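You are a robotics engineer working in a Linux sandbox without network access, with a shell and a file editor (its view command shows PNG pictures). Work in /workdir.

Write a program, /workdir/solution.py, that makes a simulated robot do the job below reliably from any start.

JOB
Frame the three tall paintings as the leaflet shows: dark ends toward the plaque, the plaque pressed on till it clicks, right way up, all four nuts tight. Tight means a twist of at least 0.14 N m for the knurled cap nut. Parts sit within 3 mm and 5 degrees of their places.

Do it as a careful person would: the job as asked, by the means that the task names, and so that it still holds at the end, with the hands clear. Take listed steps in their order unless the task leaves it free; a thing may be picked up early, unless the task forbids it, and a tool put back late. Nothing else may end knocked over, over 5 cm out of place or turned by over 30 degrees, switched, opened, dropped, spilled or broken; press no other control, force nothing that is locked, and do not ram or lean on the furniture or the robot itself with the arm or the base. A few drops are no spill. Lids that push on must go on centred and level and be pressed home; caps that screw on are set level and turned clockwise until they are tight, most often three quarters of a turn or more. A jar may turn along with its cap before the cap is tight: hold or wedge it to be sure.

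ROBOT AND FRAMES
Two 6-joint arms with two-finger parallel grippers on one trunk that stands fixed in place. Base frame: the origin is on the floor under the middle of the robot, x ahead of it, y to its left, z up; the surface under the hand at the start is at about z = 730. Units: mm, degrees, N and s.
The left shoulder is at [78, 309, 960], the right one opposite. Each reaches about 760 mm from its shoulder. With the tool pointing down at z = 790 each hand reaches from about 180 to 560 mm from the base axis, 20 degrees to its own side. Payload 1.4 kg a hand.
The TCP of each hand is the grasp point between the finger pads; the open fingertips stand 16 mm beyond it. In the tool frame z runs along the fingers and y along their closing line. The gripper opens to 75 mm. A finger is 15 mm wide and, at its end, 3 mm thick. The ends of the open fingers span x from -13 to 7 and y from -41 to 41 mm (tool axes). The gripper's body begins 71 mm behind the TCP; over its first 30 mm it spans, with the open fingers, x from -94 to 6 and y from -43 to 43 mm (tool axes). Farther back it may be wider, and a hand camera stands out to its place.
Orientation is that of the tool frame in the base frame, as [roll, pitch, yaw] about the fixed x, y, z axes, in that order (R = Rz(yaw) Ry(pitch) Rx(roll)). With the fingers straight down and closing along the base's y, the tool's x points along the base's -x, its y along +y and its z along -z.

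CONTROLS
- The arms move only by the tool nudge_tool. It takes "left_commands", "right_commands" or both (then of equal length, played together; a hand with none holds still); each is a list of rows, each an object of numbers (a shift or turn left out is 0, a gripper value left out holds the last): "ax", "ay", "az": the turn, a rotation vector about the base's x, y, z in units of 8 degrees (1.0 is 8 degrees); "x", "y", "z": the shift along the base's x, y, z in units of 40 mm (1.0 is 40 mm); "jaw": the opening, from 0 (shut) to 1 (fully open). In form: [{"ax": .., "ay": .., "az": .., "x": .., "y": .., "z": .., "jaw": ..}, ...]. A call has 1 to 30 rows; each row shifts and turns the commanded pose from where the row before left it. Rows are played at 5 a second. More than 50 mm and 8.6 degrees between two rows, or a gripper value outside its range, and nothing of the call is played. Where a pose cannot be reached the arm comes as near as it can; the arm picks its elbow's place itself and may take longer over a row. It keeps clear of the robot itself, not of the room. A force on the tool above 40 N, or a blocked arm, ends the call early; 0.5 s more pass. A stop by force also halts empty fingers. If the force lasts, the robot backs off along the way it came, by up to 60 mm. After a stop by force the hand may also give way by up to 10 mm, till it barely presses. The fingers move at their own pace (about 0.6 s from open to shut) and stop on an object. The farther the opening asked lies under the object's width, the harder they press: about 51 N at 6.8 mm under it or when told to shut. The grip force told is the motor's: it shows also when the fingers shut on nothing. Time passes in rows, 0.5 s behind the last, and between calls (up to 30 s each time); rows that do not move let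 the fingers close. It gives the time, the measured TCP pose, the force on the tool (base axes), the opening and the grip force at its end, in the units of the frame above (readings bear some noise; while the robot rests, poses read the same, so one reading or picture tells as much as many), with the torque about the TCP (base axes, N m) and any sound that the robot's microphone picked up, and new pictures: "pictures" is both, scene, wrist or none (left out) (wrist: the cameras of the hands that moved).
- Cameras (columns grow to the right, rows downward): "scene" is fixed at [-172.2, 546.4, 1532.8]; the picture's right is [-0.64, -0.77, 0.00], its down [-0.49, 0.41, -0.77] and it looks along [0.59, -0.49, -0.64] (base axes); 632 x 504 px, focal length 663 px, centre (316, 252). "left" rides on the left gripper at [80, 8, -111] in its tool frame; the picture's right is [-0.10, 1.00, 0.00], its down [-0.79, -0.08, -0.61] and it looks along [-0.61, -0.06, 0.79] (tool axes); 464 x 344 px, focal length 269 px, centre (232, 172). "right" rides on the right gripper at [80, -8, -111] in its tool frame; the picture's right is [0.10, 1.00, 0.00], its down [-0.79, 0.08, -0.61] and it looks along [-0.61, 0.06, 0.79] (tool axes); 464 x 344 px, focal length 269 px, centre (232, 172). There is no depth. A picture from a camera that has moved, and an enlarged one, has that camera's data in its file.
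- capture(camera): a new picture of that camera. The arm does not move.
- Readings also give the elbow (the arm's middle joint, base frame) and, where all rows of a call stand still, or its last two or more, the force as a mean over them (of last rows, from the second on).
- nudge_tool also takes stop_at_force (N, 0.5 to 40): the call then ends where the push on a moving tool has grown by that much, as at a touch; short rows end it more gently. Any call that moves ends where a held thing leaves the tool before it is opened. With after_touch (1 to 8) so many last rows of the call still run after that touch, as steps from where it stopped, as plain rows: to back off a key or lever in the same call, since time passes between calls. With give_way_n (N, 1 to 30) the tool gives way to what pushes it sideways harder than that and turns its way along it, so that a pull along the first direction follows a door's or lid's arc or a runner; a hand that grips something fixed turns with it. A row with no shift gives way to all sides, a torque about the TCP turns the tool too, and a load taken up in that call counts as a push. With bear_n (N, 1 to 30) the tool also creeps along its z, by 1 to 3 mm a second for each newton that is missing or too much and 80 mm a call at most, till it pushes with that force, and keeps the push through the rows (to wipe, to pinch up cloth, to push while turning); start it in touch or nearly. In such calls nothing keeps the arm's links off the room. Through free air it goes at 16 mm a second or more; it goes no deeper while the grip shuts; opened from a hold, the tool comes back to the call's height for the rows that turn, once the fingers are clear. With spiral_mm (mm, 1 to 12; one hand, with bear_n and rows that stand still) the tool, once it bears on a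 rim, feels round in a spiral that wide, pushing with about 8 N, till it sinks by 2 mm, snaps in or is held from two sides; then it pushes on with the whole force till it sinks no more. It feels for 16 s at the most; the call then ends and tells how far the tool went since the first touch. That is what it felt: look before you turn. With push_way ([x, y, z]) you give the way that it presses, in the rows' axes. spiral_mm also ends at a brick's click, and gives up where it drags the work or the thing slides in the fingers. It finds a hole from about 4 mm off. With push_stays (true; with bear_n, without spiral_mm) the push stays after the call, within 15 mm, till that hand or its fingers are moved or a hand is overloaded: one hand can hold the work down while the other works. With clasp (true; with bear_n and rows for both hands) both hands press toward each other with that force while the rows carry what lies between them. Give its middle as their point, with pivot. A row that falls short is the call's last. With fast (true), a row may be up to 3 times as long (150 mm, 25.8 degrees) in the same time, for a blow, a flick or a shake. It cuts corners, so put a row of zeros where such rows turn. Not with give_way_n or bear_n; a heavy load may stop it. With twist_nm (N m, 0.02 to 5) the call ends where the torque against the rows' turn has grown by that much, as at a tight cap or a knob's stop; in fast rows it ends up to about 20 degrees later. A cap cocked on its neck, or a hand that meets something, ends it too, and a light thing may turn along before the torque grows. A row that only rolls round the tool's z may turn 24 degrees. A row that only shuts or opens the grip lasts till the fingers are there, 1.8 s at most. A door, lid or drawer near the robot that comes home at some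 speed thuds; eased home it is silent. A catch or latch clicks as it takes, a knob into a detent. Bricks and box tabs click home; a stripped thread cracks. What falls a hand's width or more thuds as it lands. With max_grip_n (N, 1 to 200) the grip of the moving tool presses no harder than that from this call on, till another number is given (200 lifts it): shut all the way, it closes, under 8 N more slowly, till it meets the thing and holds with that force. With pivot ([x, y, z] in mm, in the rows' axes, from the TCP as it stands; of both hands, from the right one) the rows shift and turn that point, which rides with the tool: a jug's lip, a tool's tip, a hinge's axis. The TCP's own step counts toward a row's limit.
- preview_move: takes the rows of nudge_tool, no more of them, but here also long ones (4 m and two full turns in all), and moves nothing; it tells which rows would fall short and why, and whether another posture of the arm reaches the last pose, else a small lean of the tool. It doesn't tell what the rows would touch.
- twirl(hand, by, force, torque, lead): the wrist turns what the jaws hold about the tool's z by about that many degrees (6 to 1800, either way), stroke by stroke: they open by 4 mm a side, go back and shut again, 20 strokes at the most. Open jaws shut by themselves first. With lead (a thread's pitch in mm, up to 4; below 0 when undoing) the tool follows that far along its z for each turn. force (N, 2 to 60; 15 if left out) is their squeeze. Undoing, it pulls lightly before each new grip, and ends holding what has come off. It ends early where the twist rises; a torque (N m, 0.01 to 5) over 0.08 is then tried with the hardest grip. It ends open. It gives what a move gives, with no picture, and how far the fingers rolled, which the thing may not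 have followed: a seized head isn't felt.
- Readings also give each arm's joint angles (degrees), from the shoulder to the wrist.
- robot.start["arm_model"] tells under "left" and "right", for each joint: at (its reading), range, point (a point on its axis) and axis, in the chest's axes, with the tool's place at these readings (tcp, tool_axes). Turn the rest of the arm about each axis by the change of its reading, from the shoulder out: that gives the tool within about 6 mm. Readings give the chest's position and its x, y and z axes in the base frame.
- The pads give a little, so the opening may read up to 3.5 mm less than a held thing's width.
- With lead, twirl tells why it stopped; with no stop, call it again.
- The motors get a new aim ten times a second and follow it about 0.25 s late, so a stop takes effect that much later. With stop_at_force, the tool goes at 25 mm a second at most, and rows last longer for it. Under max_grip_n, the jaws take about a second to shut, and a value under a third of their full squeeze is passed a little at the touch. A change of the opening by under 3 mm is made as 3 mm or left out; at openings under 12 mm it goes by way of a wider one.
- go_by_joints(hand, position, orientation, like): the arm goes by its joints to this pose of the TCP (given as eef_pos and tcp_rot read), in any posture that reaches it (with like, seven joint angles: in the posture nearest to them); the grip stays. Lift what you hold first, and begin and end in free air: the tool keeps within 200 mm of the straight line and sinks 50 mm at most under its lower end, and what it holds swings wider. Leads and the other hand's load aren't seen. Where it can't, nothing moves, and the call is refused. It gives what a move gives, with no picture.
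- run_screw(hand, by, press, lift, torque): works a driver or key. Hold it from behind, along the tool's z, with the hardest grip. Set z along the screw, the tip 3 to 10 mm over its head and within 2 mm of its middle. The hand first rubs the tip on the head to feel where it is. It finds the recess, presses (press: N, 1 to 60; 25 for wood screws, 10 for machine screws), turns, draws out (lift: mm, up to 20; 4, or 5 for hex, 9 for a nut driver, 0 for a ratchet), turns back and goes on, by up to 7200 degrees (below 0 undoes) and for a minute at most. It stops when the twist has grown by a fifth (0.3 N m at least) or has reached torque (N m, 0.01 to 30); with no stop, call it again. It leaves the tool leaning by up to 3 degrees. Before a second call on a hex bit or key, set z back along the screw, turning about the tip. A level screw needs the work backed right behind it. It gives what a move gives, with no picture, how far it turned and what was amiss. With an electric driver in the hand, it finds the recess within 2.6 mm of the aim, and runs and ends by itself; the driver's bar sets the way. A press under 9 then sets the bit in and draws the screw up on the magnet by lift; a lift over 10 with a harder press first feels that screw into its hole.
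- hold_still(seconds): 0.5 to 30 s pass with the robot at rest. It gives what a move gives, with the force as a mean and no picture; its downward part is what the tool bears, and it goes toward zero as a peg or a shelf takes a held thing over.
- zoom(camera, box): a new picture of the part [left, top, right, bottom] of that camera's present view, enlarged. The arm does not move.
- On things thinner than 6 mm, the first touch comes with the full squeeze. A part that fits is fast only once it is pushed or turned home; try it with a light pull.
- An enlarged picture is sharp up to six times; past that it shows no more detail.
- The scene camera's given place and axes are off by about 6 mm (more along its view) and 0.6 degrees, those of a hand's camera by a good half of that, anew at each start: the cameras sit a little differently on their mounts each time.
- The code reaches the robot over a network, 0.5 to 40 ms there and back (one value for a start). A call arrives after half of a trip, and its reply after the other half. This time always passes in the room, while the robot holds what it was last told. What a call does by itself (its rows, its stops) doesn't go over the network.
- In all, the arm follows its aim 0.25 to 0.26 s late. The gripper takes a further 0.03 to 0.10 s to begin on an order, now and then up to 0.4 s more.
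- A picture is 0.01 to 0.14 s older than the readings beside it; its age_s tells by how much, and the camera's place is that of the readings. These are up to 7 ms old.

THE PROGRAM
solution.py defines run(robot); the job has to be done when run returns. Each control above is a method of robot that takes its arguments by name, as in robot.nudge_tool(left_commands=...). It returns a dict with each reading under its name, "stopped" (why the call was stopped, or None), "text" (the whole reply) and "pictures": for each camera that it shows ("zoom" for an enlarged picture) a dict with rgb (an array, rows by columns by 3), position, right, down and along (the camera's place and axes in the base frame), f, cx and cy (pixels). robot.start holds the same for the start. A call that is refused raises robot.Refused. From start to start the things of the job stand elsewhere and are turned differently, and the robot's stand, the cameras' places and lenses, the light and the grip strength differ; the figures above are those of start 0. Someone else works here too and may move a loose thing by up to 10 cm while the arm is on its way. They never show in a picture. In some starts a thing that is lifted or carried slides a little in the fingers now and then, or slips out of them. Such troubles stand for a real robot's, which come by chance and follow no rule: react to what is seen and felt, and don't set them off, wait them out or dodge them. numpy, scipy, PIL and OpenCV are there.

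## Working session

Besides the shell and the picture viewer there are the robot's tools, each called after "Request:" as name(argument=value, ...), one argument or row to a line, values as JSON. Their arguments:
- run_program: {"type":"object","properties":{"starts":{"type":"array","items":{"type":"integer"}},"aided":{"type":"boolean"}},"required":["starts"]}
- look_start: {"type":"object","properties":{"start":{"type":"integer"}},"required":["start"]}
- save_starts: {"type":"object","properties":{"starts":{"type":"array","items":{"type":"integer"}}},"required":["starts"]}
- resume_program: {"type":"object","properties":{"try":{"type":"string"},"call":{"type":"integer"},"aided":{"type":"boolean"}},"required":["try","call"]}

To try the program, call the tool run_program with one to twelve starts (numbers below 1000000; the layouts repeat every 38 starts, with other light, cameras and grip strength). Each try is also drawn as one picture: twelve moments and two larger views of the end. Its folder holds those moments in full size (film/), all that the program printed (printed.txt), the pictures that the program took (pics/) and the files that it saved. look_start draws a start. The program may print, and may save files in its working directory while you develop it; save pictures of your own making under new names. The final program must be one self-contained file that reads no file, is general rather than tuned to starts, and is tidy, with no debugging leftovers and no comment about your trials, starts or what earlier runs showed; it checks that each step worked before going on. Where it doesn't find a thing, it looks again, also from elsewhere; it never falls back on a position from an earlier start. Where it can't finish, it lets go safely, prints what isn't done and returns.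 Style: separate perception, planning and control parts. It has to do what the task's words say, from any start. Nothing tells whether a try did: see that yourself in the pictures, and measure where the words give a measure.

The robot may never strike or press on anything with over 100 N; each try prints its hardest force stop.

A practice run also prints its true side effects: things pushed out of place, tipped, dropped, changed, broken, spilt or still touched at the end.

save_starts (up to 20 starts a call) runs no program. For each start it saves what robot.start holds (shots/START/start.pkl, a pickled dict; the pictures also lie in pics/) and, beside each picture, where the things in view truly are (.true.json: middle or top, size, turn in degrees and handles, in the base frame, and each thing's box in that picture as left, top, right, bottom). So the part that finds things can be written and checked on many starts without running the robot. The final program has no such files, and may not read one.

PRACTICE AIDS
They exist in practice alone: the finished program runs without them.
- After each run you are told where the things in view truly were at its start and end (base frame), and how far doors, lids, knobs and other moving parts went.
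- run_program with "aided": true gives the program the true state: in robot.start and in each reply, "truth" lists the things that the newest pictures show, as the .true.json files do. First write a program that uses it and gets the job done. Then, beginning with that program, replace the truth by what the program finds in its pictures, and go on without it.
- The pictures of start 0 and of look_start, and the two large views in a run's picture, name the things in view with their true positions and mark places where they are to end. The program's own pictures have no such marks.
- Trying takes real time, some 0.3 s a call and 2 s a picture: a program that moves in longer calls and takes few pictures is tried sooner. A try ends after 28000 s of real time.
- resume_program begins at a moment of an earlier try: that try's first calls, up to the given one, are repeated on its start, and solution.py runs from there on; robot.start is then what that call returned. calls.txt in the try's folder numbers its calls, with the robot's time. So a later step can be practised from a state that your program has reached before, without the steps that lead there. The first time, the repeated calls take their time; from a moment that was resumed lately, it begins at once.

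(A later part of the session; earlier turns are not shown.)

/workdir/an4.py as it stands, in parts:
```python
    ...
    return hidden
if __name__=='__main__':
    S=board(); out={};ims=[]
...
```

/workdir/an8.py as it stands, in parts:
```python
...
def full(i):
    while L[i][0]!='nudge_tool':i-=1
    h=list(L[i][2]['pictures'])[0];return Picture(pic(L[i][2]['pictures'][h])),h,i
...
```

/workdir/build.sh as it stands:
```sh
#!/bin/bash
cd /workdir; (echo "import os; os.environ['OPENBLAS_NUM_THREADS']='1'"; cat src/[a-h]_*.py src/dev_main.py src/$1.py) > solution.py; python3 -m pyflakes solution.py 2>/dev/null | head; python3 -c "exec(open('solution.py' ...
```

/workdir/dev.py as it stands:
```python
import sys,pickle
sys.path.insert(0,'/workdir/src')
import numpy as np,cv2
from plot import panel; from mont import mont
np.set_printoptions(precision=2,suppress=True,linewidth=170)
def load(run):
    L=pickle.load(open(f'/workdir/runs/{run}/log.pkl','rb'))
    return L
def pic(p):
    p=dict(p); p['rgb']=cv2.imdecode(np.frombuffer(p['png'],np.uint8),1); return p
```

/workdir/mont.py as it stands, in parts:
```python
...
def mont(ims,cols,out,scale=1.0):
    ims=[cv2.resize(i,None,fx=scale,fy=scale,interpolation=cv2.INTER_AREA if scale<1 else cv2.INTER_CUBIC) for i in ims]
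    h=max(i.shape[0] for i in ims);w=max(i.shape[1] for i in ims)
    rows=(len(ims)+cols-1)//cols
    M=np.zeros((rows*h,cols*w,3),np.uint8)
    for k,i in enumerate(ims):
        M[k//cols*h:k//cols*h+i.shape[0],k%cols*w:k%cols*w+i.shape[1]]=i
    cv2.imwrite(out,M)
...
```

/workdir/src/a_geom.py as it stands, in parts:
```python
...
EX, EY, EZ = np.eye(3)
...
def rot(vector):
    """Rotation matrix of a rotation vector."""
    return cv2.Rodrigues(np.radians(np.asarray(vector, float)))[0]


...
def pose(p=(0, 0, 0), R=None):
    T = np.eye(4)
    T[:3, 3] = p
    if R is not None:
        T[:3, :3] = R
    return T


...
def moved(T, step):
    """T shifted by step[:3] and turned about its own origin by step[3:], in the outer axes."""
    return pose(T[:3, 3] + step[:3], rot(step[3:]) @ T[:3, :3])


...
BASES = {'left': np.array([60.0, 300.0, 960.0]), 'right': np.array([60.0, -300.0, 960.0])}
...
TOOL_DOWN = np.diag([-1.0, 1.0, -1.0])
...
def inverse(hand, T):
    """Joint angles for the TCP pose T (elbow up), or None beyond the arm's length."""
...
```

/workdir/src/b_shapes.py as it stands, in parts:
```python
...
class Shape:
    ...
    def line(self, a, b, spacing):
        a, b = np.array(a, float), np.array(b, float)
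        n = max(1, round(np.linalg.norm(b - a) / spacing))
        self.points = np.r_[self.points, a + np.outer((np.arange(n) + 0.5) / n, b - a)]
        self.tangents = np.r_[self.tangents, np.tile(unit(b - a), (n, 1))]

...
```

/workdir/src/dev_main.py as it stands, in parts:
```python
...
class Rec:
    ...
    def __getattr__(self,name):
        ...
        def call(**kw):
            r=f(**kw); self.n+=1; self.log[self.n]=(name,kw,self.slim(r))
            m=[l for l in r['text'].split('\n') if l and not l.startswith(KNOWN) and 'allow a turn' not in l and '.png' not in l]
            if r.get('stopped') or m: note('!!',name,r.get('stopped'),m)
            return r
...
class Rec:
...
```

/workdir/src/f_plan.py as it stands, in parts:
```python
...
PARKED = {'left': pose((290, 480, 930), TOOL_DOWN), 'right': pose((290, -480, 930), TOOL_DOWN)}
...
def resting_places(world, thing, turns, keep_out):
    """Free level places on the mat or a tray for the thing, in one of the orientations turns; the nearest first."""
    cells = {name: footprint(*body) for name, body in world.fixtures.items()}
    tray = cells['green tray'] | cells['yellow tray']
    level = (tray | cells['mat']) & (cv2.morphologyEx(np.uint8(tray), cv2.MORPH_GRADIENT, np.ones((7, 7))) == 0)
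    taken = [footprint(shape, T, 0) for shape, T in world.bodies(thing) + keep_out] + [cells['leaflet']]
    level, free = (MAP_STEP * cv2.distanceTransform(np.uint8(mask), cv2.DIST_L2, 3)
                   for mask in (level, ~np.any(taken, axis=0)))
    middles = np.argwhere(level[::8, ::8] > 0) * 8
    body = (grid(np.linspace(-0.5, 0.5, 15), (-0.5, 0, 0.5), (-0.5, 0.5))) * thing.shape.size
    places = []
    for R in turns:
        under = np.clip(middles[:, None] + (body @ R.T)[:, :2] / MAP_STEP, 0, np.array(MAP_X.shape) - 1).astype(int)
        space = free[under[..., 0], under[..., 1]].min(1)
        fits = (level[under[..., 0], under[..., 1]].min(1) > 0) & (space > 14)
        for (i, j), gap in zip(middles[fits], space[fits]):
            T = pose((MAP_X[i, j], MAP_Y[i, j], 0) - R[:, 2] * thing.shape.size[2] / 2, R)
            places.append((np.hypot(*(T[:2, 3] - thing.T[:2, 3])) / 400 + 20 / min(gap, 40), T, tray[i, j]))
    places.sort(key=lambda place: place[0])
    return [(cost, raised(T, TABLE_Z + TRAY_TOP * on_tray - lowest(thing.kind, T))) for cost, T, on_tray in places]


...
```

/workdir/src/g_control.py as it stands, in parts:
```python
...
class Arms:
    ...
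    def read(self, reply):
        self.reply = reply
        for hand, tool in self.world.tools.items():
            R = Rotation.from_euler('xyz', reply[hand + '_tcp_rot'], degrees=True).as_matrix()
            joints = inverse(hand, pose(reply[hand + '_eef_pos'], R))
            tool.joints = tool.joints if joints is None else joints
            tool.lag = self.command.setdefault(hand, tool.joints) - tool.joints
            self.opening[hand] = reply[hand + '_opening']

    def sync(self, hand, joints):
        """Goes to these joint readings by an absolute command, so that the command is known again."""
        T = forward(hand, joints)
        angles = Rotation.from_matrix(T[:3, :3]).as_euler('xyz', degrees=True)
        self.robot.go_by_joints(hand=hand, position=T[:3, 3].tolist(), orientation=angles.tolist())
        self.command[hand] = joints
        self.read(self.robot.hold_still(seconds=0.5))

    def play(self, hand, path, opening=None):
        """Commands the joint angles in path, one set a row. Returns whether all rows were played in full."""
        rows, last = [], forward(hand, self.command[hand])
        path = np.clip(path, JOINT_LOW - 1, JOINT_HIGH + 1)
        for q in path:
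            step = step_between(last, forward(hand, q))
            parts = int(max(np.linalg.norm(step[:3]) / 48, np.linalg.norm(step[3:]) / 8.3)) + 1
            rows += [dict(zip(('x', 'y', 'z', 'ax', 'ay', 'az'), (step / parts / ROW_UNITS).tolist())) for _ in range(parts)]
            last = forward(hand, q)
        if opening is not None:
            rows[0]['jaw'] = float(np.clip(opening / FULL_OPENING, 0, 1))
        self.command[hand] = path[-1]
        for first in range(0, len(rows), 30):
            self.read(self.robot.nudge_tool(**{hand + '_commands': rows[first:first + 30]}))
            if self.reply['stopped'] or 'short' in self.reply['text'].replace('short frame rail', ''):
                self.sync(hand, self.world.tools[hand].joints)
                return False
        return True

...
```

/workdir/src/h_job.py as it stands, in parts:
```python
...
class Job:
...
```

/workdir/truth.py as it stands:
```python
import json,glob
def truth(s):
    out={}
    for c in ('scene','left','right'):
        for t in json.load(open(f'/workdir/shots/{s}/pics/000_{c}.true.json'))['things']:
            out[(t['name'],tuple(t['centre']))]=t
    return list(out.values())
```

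View /workdir/runs/012_start34/film.png

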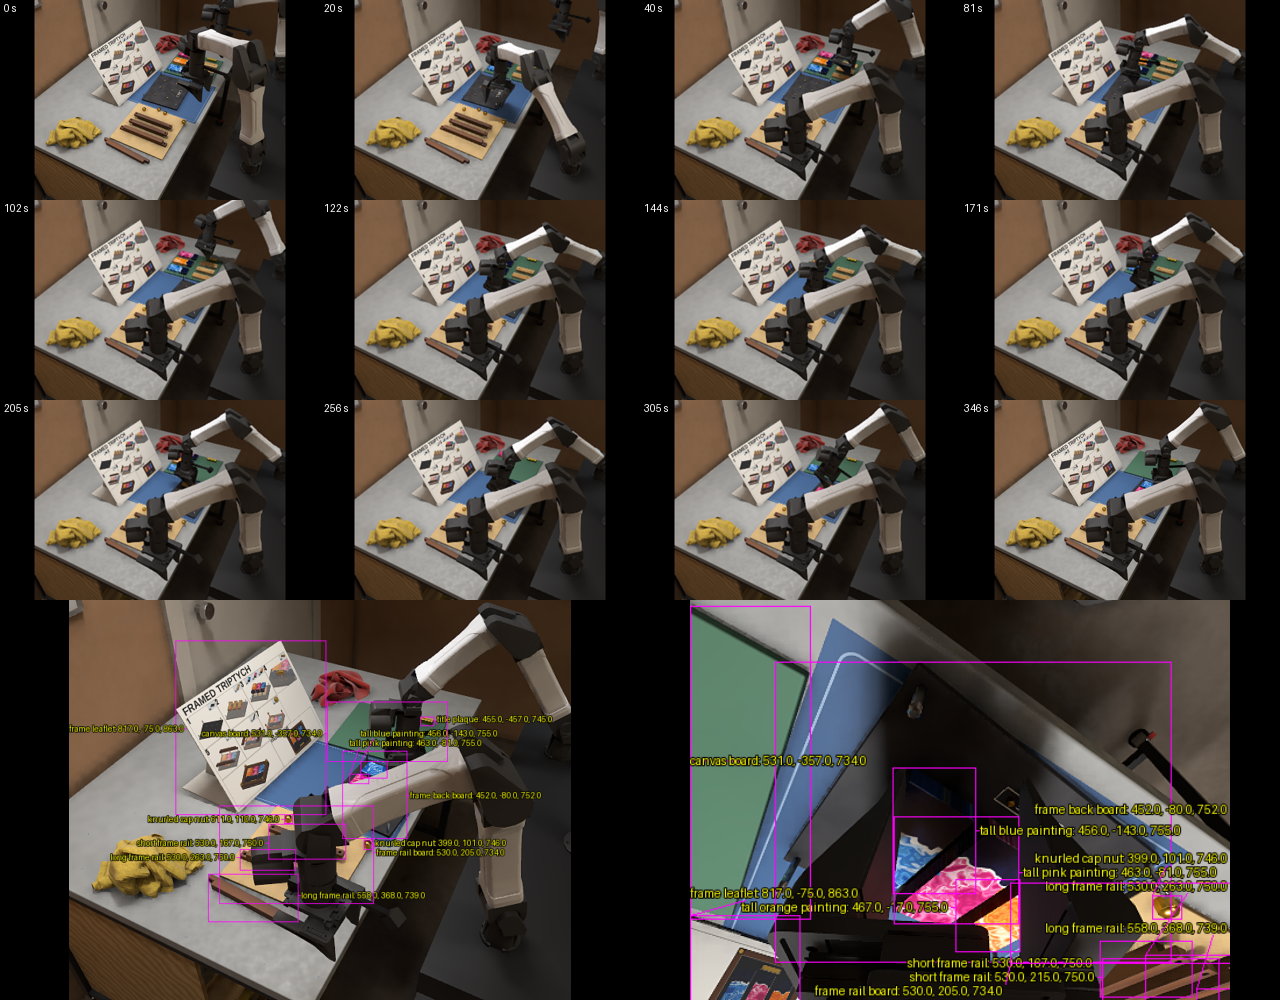

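```bash
cd /workdir && sed -i "s/ and '.png' not in l\]/ and '.png' not in l and l!='taken']/" src/dev_main.py && for s in 34 12; do grep -E "====|land|home|left|slide " runs/012_start$s/notes.txt | awk '/slide /{n++;last=$0;next}{if(n)print "   slides",n;n=0;print}' | sed -E 's/\] \[[^]]*\]$/]/; s/^\[[0-9]+\] //' | paste -sd' ' | sed 's/=====/\n/g' | tr -s ' ' | cut -c1-260; done
cat > an27.py <<'E'
from devp import *
import sys
def moves(run):
    L=pickle.load(open(f'/workdir/runs/{run}/log.pkl','rb'));cmd={};out=[]
    M=lambda r,h:pose(r[h+'_eef_pos'],Rotation.from_euler('xyz',r[h+'_tcp_rot'],degrees=True).as_matrix())
    prev=None
    for n,(name,kw,r) in L.items():
        if name=='go_by_joints':cmd[kw['hand']]=pose(kw['position'],Rotation.from_euler('xyz',kw['orientation'],degrees=True).as_matrix())
        if name=='nudge_tool':
            for h in BASES:
                if h+'_commands' in kw:
                    c0=inverse(h,cmd[h]);C=[]
                    for row in kw[h+'_commands']:
                        cmd[h]=moved(cmd[h],np.array([row.get(k,0) for k in('x','y','z','ax','ay','az')])*[40,40,40,8,8,8]);C.append(inverse(h,cmd[h]))
                    out.append((n,h,inverse(h,M(prev,h)),c0,np.array(C),inverse(h,M(r,h))))
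        if 'left_eef_pos' in r:prev=r
    return out
if __name__=='__main__':
    D=[]
    for run in sys.argv[1:]:
        tags={int(l[1:l.index(']')])-1:l.split()[1] for l in open(f'runs/{run}/notes.txt') if l[0]=='['}
        D+=[m for m in moves(run) if tags.get(m[0]) in('down','near','align','over','hover','lifted','left')]
    ims=[]
    for j in range(6):
        im=np.full((300,420,3),255,np.uint8);P=lambda x,y:(int(210+x*45),int(150-y*60))
        for g in range(-4,5):cv2.line(im,P(g,-3),P(g,3),(220,220,220));cv2.line(im,P(-5,g),P(5,g),(220,220,220))
        for n,h,q0,c0,C,q1 in D:
            x=C[-1,j]-q0[j];x=x if abs(x)<4 else np.sign(x)*(4+.2*np.log(abs(x)/4));cv2.circle(im,P(x,C[-1,j]-q1[j]),2,(200,0,0) if h=='right' else (0,0,200),-1)
        cv2.putText(im,f'j{j+1} lag vs cmd-q0',(5,15),0,.5,(0,0,0));ims.append(im)
    mont(ims,3,'v/a.png')
E
python3 an27.py 012_start34 012_start12
```

```text
 slides 1 
 cleat right True 0.72 50.0 land 0.78 0.83 [ 2. 2.3 -0.7 0.2 -0.5 0.2] slides 10 home 0.79 0.8 [ 0.1 0.5 -10.5 -0.1 -0.1 -0.1] left 0.88 [ 0.3 0.5 -0.6 0.3 -0.4 -0. ] 
 cleat right True 0.58 50.0 land 0.78 0.83 [ 0.4 0. -3.7 -0.2 -0. -0.2] home 0.8 0.86 [ 0.2 -0.1 -10.6 -0.1 -0.2 0.1] left 0.89 [ 0.4 -0.1 -0.7 -0.1 -0.6 0. ] 
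 cleat right True 0.58 50.0 land 0.77 0.89 [ 2.7 0.4 -0.6 0.1 -0.4 -0.2] slides 5 home 0.75 0.83 [ 0.2 0.1 -10.9 0.1 -0.2 0.1] left 0.88 [-0.1 0.5 -0.5 0.4 -0.4 0.2] 
 orange painting right True 1.25 64.0 land 0.75 0.64 [ 0.8 -0.9 -1.3 -0.1 -0. -0.2] slides 1 home 0.74 0.7 [ 0.3 0.2 -8.8 -0.1 -0.3 -0.1] left 0.76 [ 0.8 0.3 4.9 0.1 -0.8 -0.2] 
 pink painting right True 1.5 64.0 land 0.81 0.7 [ 1.1 0.3 -2. -0.1 0.4 -0.1] slides 1 home 0.76 0.7 [ 1.7 -0.4 -8.2 -0.1 -0.1 -0.1] left 0.73 [ 1.9 -0.5 6. -0.2 0.1 -0.2] 
 blue painting right True 1.02 64.0 land 0.65 0.61 [ 0.8 0.7 -3.6 -0. 0.1 -0. ] home 0.67 0.61 [ 0.8 0.7 -8.9 -0.1 0.1 0.2] left 0.64 [ 1.2 0.7 5.3 -0. -0.5 0.2]
 slides 1 
 cleat right True 0.58 50.0 land 0.8 0.81 [ 2.6 0.7 -0.2 0.2 -0.6 0. ] slides 3 home 0.79 0.79 [ -0. -0.4 -10.4 0.1 -0.3 -0. ] left 0.87 [-0.3 -0.3 0. 0.2 -0.2 0.1] 
 cleat right True 0.58 50.0 land 0.77 0.87 [ 0.3 1. -0.4 0.1 -0.2 0.2] slides 2 home 0.75 0.86 [ 0.6 -0.3 -10. 0. -0.2 0. ] left 0.89 [ 0.7 -0.5 -0.2 0. -0.4 0. ] 
 cleat right True 0.58 50.0 land 0.81 0.89 [-0.3 1.2 -0. 0.3 -0.2 -0.1] slides 3 home 0.87 0.86 [ 0.7 -0.1 -9.8 0. -0.2 -0.5] left 0.86 [ 0.3 -0.2 0.1 0.1 -0.4 -0.6] 
 orange painting right True 0.53 64.0 land 0.92 0.68 [-1.1 -0.9 -2.2 -0.1 -0.2 -0.1] slides 1 home 0.92 0.68 [-0.5 0.5 -9.3 0. -0.5 0.1] left 0.74 [-0.4 -0. 5.5 0. -0.3 0.1] 
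 pink painting right True 0.53 64.0 land 0.81 0.66 [ 0.3 0.1 -1.9 0.1 -0.3 -0.1] slides 1 home 0.85 0.63 [-0.7 -0.9 -8.1 -0. -0.4 -0.3] left 0.72 [-0.9 -1. 6. -0.2 0.1 -0.3] 
 blue painting right True 0.58 64.0 land 0.8 0.71 [ 2.7 0.1 -1. -0.1 -0.6 -0.3] slides 2 home 0.75 0.67 [-0.5 0.4 -8.7 -0. -0.3 0. ] left 0.61 [-1. 0.5 5.4 -0. 0.3 0. ]
```

View /workdir/v/a.png

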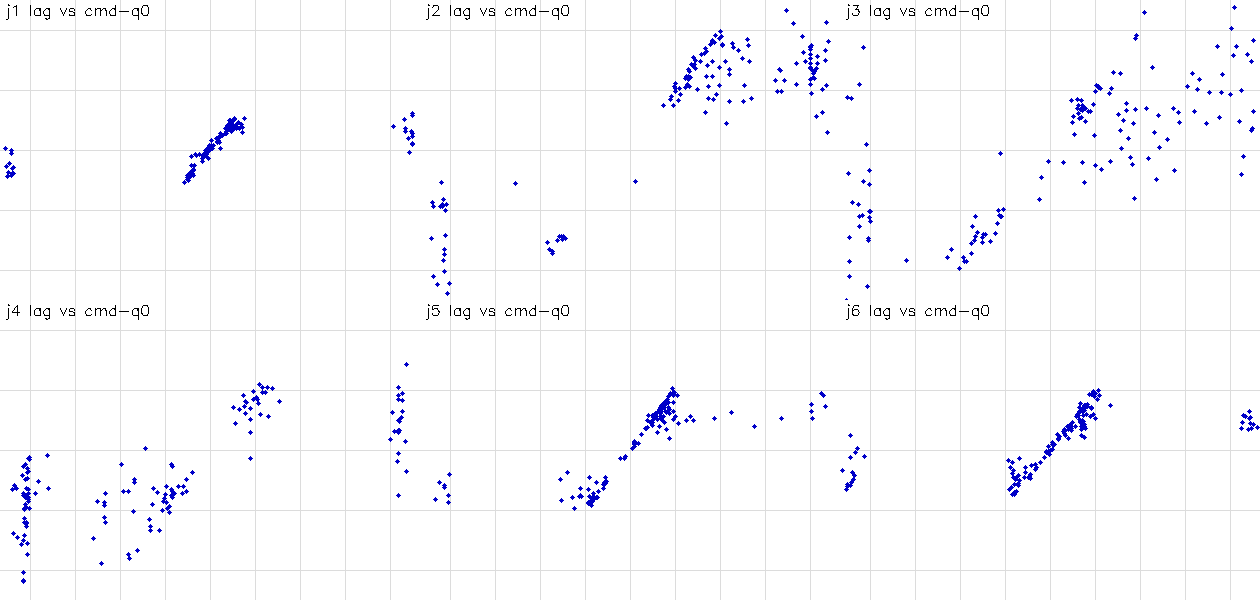

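```bash
cd /workdir && cat > src/exp8.py <<'E'
def run(robot):
    global REC
    REC=Rec(robot);job=Job(REC);A=job.arms;h='right';tool=job.world.tools[h];rng=np.random.default_rng(1);D=[]
    home=inverse(h,pose((420,-90,830),rot(EY*-8)@TOOL_DOWN))
    A.sync('left',inverse('left',PARKED['left']));A.sync(h,home)
    lo=np.array([.15,.9,.6,.5,.4,.4]);hi=np.array([1.0,3.2,3.0,2.4,1.8,1.8])
    for mode in ('step','pulse'):
        for js in ((0,3,5),(1,4),(2,)):
            for k in range(70):
                q=tool.joints.copy();a=np.zeros(6)
                for j in js:a[j]=rng.uniform(lo[j],hi[j])*(1.3 if mode=='pulse' else 1)*(np.sign(home[j]-q[j]) if abs(home[j]-q[j])>1.5 else rng.choice([-1,1]))
                A.play(h,[q,q+a,q+a,q+a] if mode=='step' else [q,q+a,q,q])
                D.append((mode,js,a,tool.joints-q))
    pickle.dump(D,open('D.pkl','wb'))
E
./build.sh exp8
```

```text
(no output)
```

Request:
run_program(
  starts=[12,5],
)

```text
start 12: the program ran to its end; ended at 561 s after 424 calls; force stops 0; side effects: none; picture: runs/013_start12/film.png
truly, at the start (base frame, mm): frame back board middle [449.0, -76.0, 752.0], turned -86.0 degrees; mounting cleat middle [352.0, -268.0, 745.0], turned -90.0 degrees; tall orange painting middle [500.0, -360.0, 746.0], turned -90.0 degrees; mounting cleat middle [352.0, -334.0, 745.0], turned -90.0 degrees; tall pink painting middle [500.0, -442.0, 746.0], turned -90.0 degrees; mounting cleat middle [352.0, -400.0, 745.0], turned -90.0 degrees; tall blue painting middle [500.0, -278.0, 746.0], turned -90.0 degrees; long frame rail middle [440.0, 317.0, 750.0], turned -3.0 degrees; short frame rail middle [434.0, 222.0, 750.0], turned -3.0 degrees; long frame rail middle [437.0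, 269.0, 750.0], turned -3.0 degrees; short frame rail middle [432.0, 174.0, 750.0], turned -3.0 degrees; title plaque middle [352.0, -458.0, 745.0], turned 0.0 degrees; knurled cap nut middle [264.0, 120.0, 738.0], turned -90.0 degrees; knurled cap nut middle [394.0, 130.0, 746.0], turned -66.0 degrees; knurled cap nut middle [466.0, 82.0, 746.0], turned 172.0 degrees; knurled cap nut middle [509.0, 112.0, 746.0], turned -93.0 degrees
truly, at the end (base frame, mm): frame back board middle [449.0, -76.0, 752.0], turned -86.0 degrees; mounting cleat middle [352.0, -268.0, 745.0], turned -90.0 degrees; tall orange painting middle [500.0, -360.0, 746.0], turned -90.0 degrees; mounting cleat middle [352.0, -334.0, 745.0], turned -90.0 degrees; tall pink painting middle [500.0, -442.0, 746.0], turned -90.0 degrees; mounting cleat middle [352.0, -400.0, 745.0], turned -90.0 degrees; tall blue painting middle [500.0, -278.0, 746.0], turned -90.0 degrees; long frame rail middle [440.0, 317.0, 750.0], turned -3.0 degrees; short frame rail middle [434.0, 222.0, 750.0], turned -3.0 degrees; long frame rail middle [437.0, 269.0, 750.0], turned -3.0 degrees; short frame rail middle [432.0, 174.0, 750.0], turned -3.0 degrees; title plaque middle [352.0, -458.0, 745.0], turned 0.0 degrees; knurled cap nut middle [264.0, 120.0, 738.0], turned -90.0 degrees; knurled cap nut middle [394.0, 130.0, 746.0], turned -66.0 degrees; knurled cap nut middle [466.0, 82.0, 746.0], turned 172.0 degrees; knurled cap nut middle [509.0, 112.0, 746.0], turned -93.0 degrees

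start 5: the program ran to its end; ended at 557 s after 424 calls; force stops 0; side effects: none; picture: runs/013_start5/film.png
truly, at the start (base frame, mm): frame back board middle [536.0, -42.0, 752.0], turned -93.0 degrees; mounting cleat middle [452.0, -218.0, 745.0], turned -90.0 degrees; tall orange painting middle [600.0, -310.0, 746.0], turned -90.0 degrees; mounting cleat middle [452.0, -284.0, 745.0], turned -90.0 degrees; tall pink painting middle [600.0, -392.0, 746.0], turned -90.0 degrees; mounting cleat middle [452.0, -350.0, 745.0], turned -90.0 degrees; tall blue painting middle [600.0, -228.0, 746.0], turned -90.0 degrees; long frame rail middle [546.0, 347.0, 750.0], turned -1.0 degrees; short frame rail middle [560.0, 290.0, 750.0], turned 4.0 degrees; long frame rail middle [367.0, 233.0, 742.0], turned 94.0 degrees; short frame rail middle [543.0, 203.0, 750.0], turned -1.0 degrees; title plaque middle [452.0, -408.0, 745.0], turned 0.0 degrees; knurled cap nut middle [420.0, 234.0, 746.0], turned 105.0 degrees; knurled cap nut middle [498.0, 161.0, 746.0], turned -154.0 degrees; knurled cap nut middle [568.0, 155.0, 746.0], turned 30.0 degrees; knurled cap nut middle [623.0, 144.0, 746.0], turned -91.0 degrees
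truly, at the end (base frame, mm): frame back board middle [536.0, -42.0, 752.0], turned -93.0 degrees; mounting cleat middle [452.0, -218.0, 745.0], turned -90.0 degrees; tall orange painting middle [600.0, -310.0, 746.0], turned -90.0 degrees; mounting cleat middle [452.0, -284.0, 745.0], turned -90.0 degrees; tall pink painting middle [600.0, -392.0, 746.0], turned -90.0 degrees; mounting cleat middle [452.0, -350.0, 745.0], turned -90.0 degrees; tall blue painting middle [600.0, -228.0, 746.0], turned -90.0 degrees; long frame rail middle [546.0, 347.0, 750.0], turned -1.0 degrees; short frame rail middle [560.0, 290.0, 750.0], turned 4.0 degrees; long frame rail middle [367.0, 233.0, 742.0], turned 94.0 degrees; short frame rail middle [543.0, 203.0, 750.0], turned -1.0 degrees; title plaque middle [452.0, -408.0, 745.0], turned 0.0 degrees; knurled cap nut middle [420.0, 234.0, 746.0], turned 105.0 degrees; knurled cap nut middle [498.0, 161.0, 746.0], turned -154.0 degrees; knurled cap nut middle [568.0, 155.0, 746.0], turned 30.0 degrees; knurled cap nut middle [623.0, 144.0, 746.0], turned -91.0 degrees
```

```bash
cd /workdir && cat > an28.py <<'E'
from devp import *
import sys
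ims=[]
for mode in ('step','pulse'):
  for j in range(6):
    im=np.full((260,420,3),255,np.uint8);P=lambda x,y:(int(210+x*50),int(130-y*50))
    for g in range(-4,5):cv2.line(im,P(g,-3),P(g,3),(220,220,220));cv2.line(im,P(-5,g),P(5,g),(220,220,220))
    for run,col in zip(sys.argv[1:],((200,0,0),(0,0,200))):
        for m,js,a,d in pickle.load(open(f'runs/{run}/D.pkl','rb')):
            if m==mode and j in js:cv2.circle(im,P(a[j],d[j]),2,col,-1)
    cv2.putText(im,f'{mode} j{j+1} move vs amplitude',(5,15),0,.5,(0,0,0));ims.append(im)
mont(ims,3,'v/a.png')
E
python3 an28.py 013_start12 013_start5
```

```text
(no output)
```

View /workdir/v/a.png

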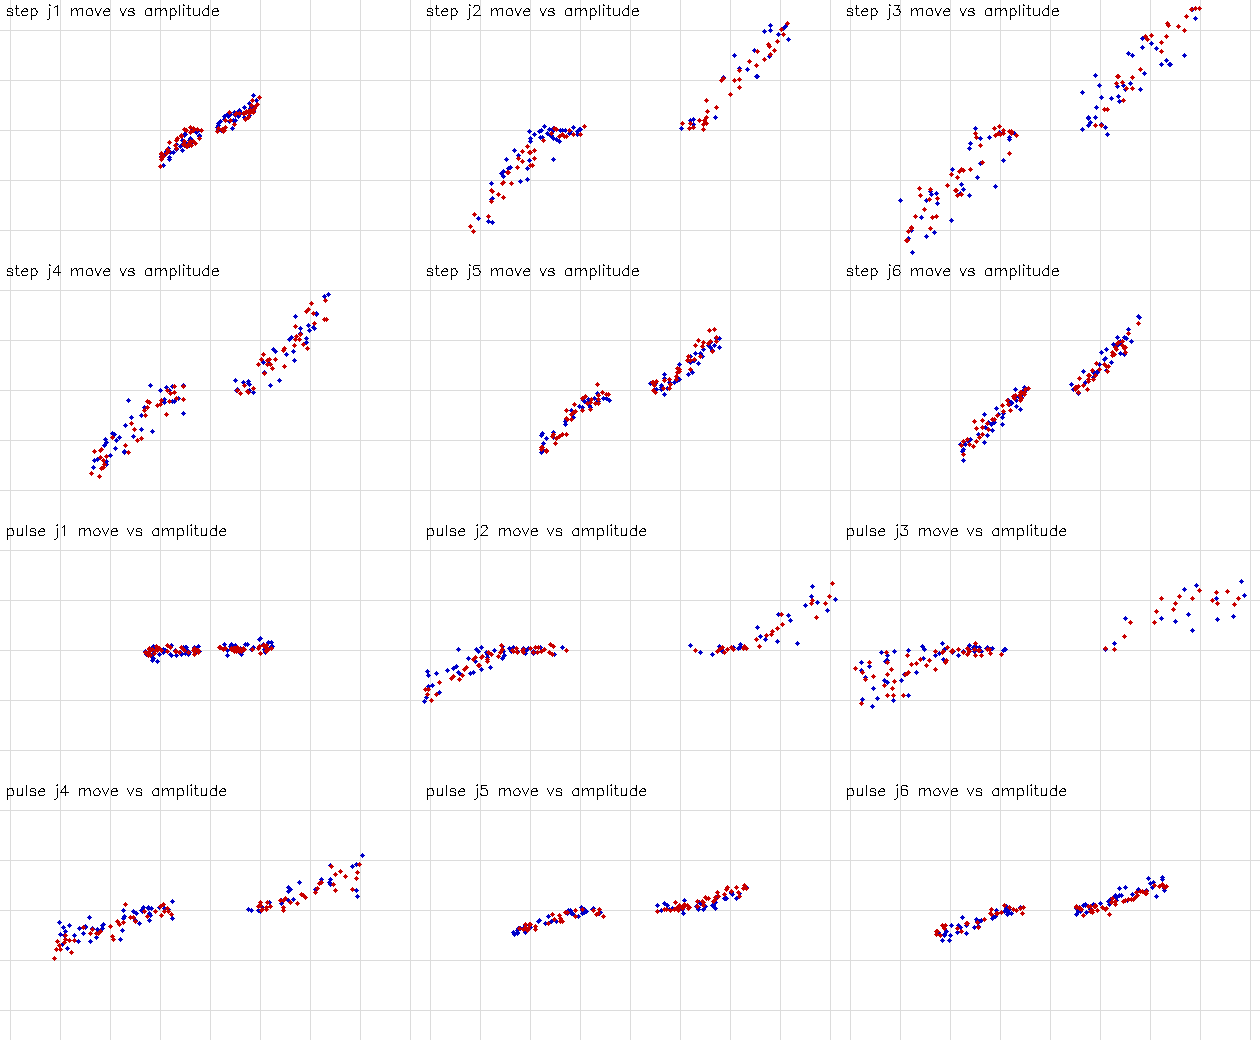

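```bash
cd /workdir && python3 - <<'E'
from devp import *
from scipy.optimize import least_squares
D=sum([pickle.load(open(f'runs/013_start{s}/D.pkl','rb')) for s in (12,5)],[])
for mode in ('step','pulse'):
  for j in range(6):
    out=[]
    for sg in (1,-1):
        a,d=np.array([(sg*a[j],sg*d[j]) for m,js,a,d in D if m==mode and j in js and sg*a[j]>0]).T
        f=lambda p:np.maximum(p[1]*(a-p[0]),0)-d
        r=least_squares(f,[a.min(),.5],loss='soft_l1',f_scale=.1);small=(r.fun+d>0.02)&(r.fun+d<.45)
        out.append(f'thr {r.x[0]:.2f} gain {r.x[1]:.2f} sd {r.fun.std():.2f} small {r.fun[small].std() if small.any() else 0:.2f}')
    print(mode,j+1,*out,sep=' | ')
E
```

```text
step | 1 | thr 0.06 gain 0.57 sd 0.09 small 0.09 | thr 0.12 gain 0.63 sd 0.11 small 0.11
step | 2 | thr 1.23 gain 1.08 sd 0.20 small 0.15 | thr 1.69 gain 1.26 sd 0.19 small 0.21
step | 3 | thr 0.62 gain 1.05 sd 0.32 small 0.34 | thr 0.99 gain 1.11 sd 0.33 small 0.33
step | 4 | thr 0.70 gain 1.01 sd 0.20 small 0.16 | thr 0.74 gain 0.95 sd 0.22 small 0.23
step | 5 | thr 0.61 gain 0.91 sd 0.12 small 0.11 | thr 0.55 gain 0.93 sd 0.13 small 0.12
step | 6 | thr 0.57 gain 1.09 sd 0.12 small 0.11 | thr 0.47 gain 0.91 sd 0.12 small 0.11
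pulse | 1 | thr -0.13 gain 0.04 sd 0.06 small 0.06 | thr -0.37 gain 0.02 sd 0.07 small 0.07
pulse | 2 | thr 2.17 gain 0.59 sd 0.15 small 0.10 | thr 2.65 gain 0.57 sd 0.12 small 0.15
pulse | 3 | thr 0.56 gain 0.37 sd 0.24 small 0.18 | thr 1.85 gain 0.32 sd 0.21 small 0.23
pulse | 4 | thr 0.98 gain 0.39 sd 0.15 small 0.11 | thr 1.10 gain 0.34 sd 0.14 small 0.14
pulse | 5 | thr 27343.00 gain -0.00 sd 0.14 small 0.14 | thr 0.74 gain -0.53 sd 0.17 small 0.04
pulse | 6 | thr 0.76 gain 0.33 sd 0.08 small 0.09 | thr 0.83 gain 0.35 sd 0.08 small 0.08
```

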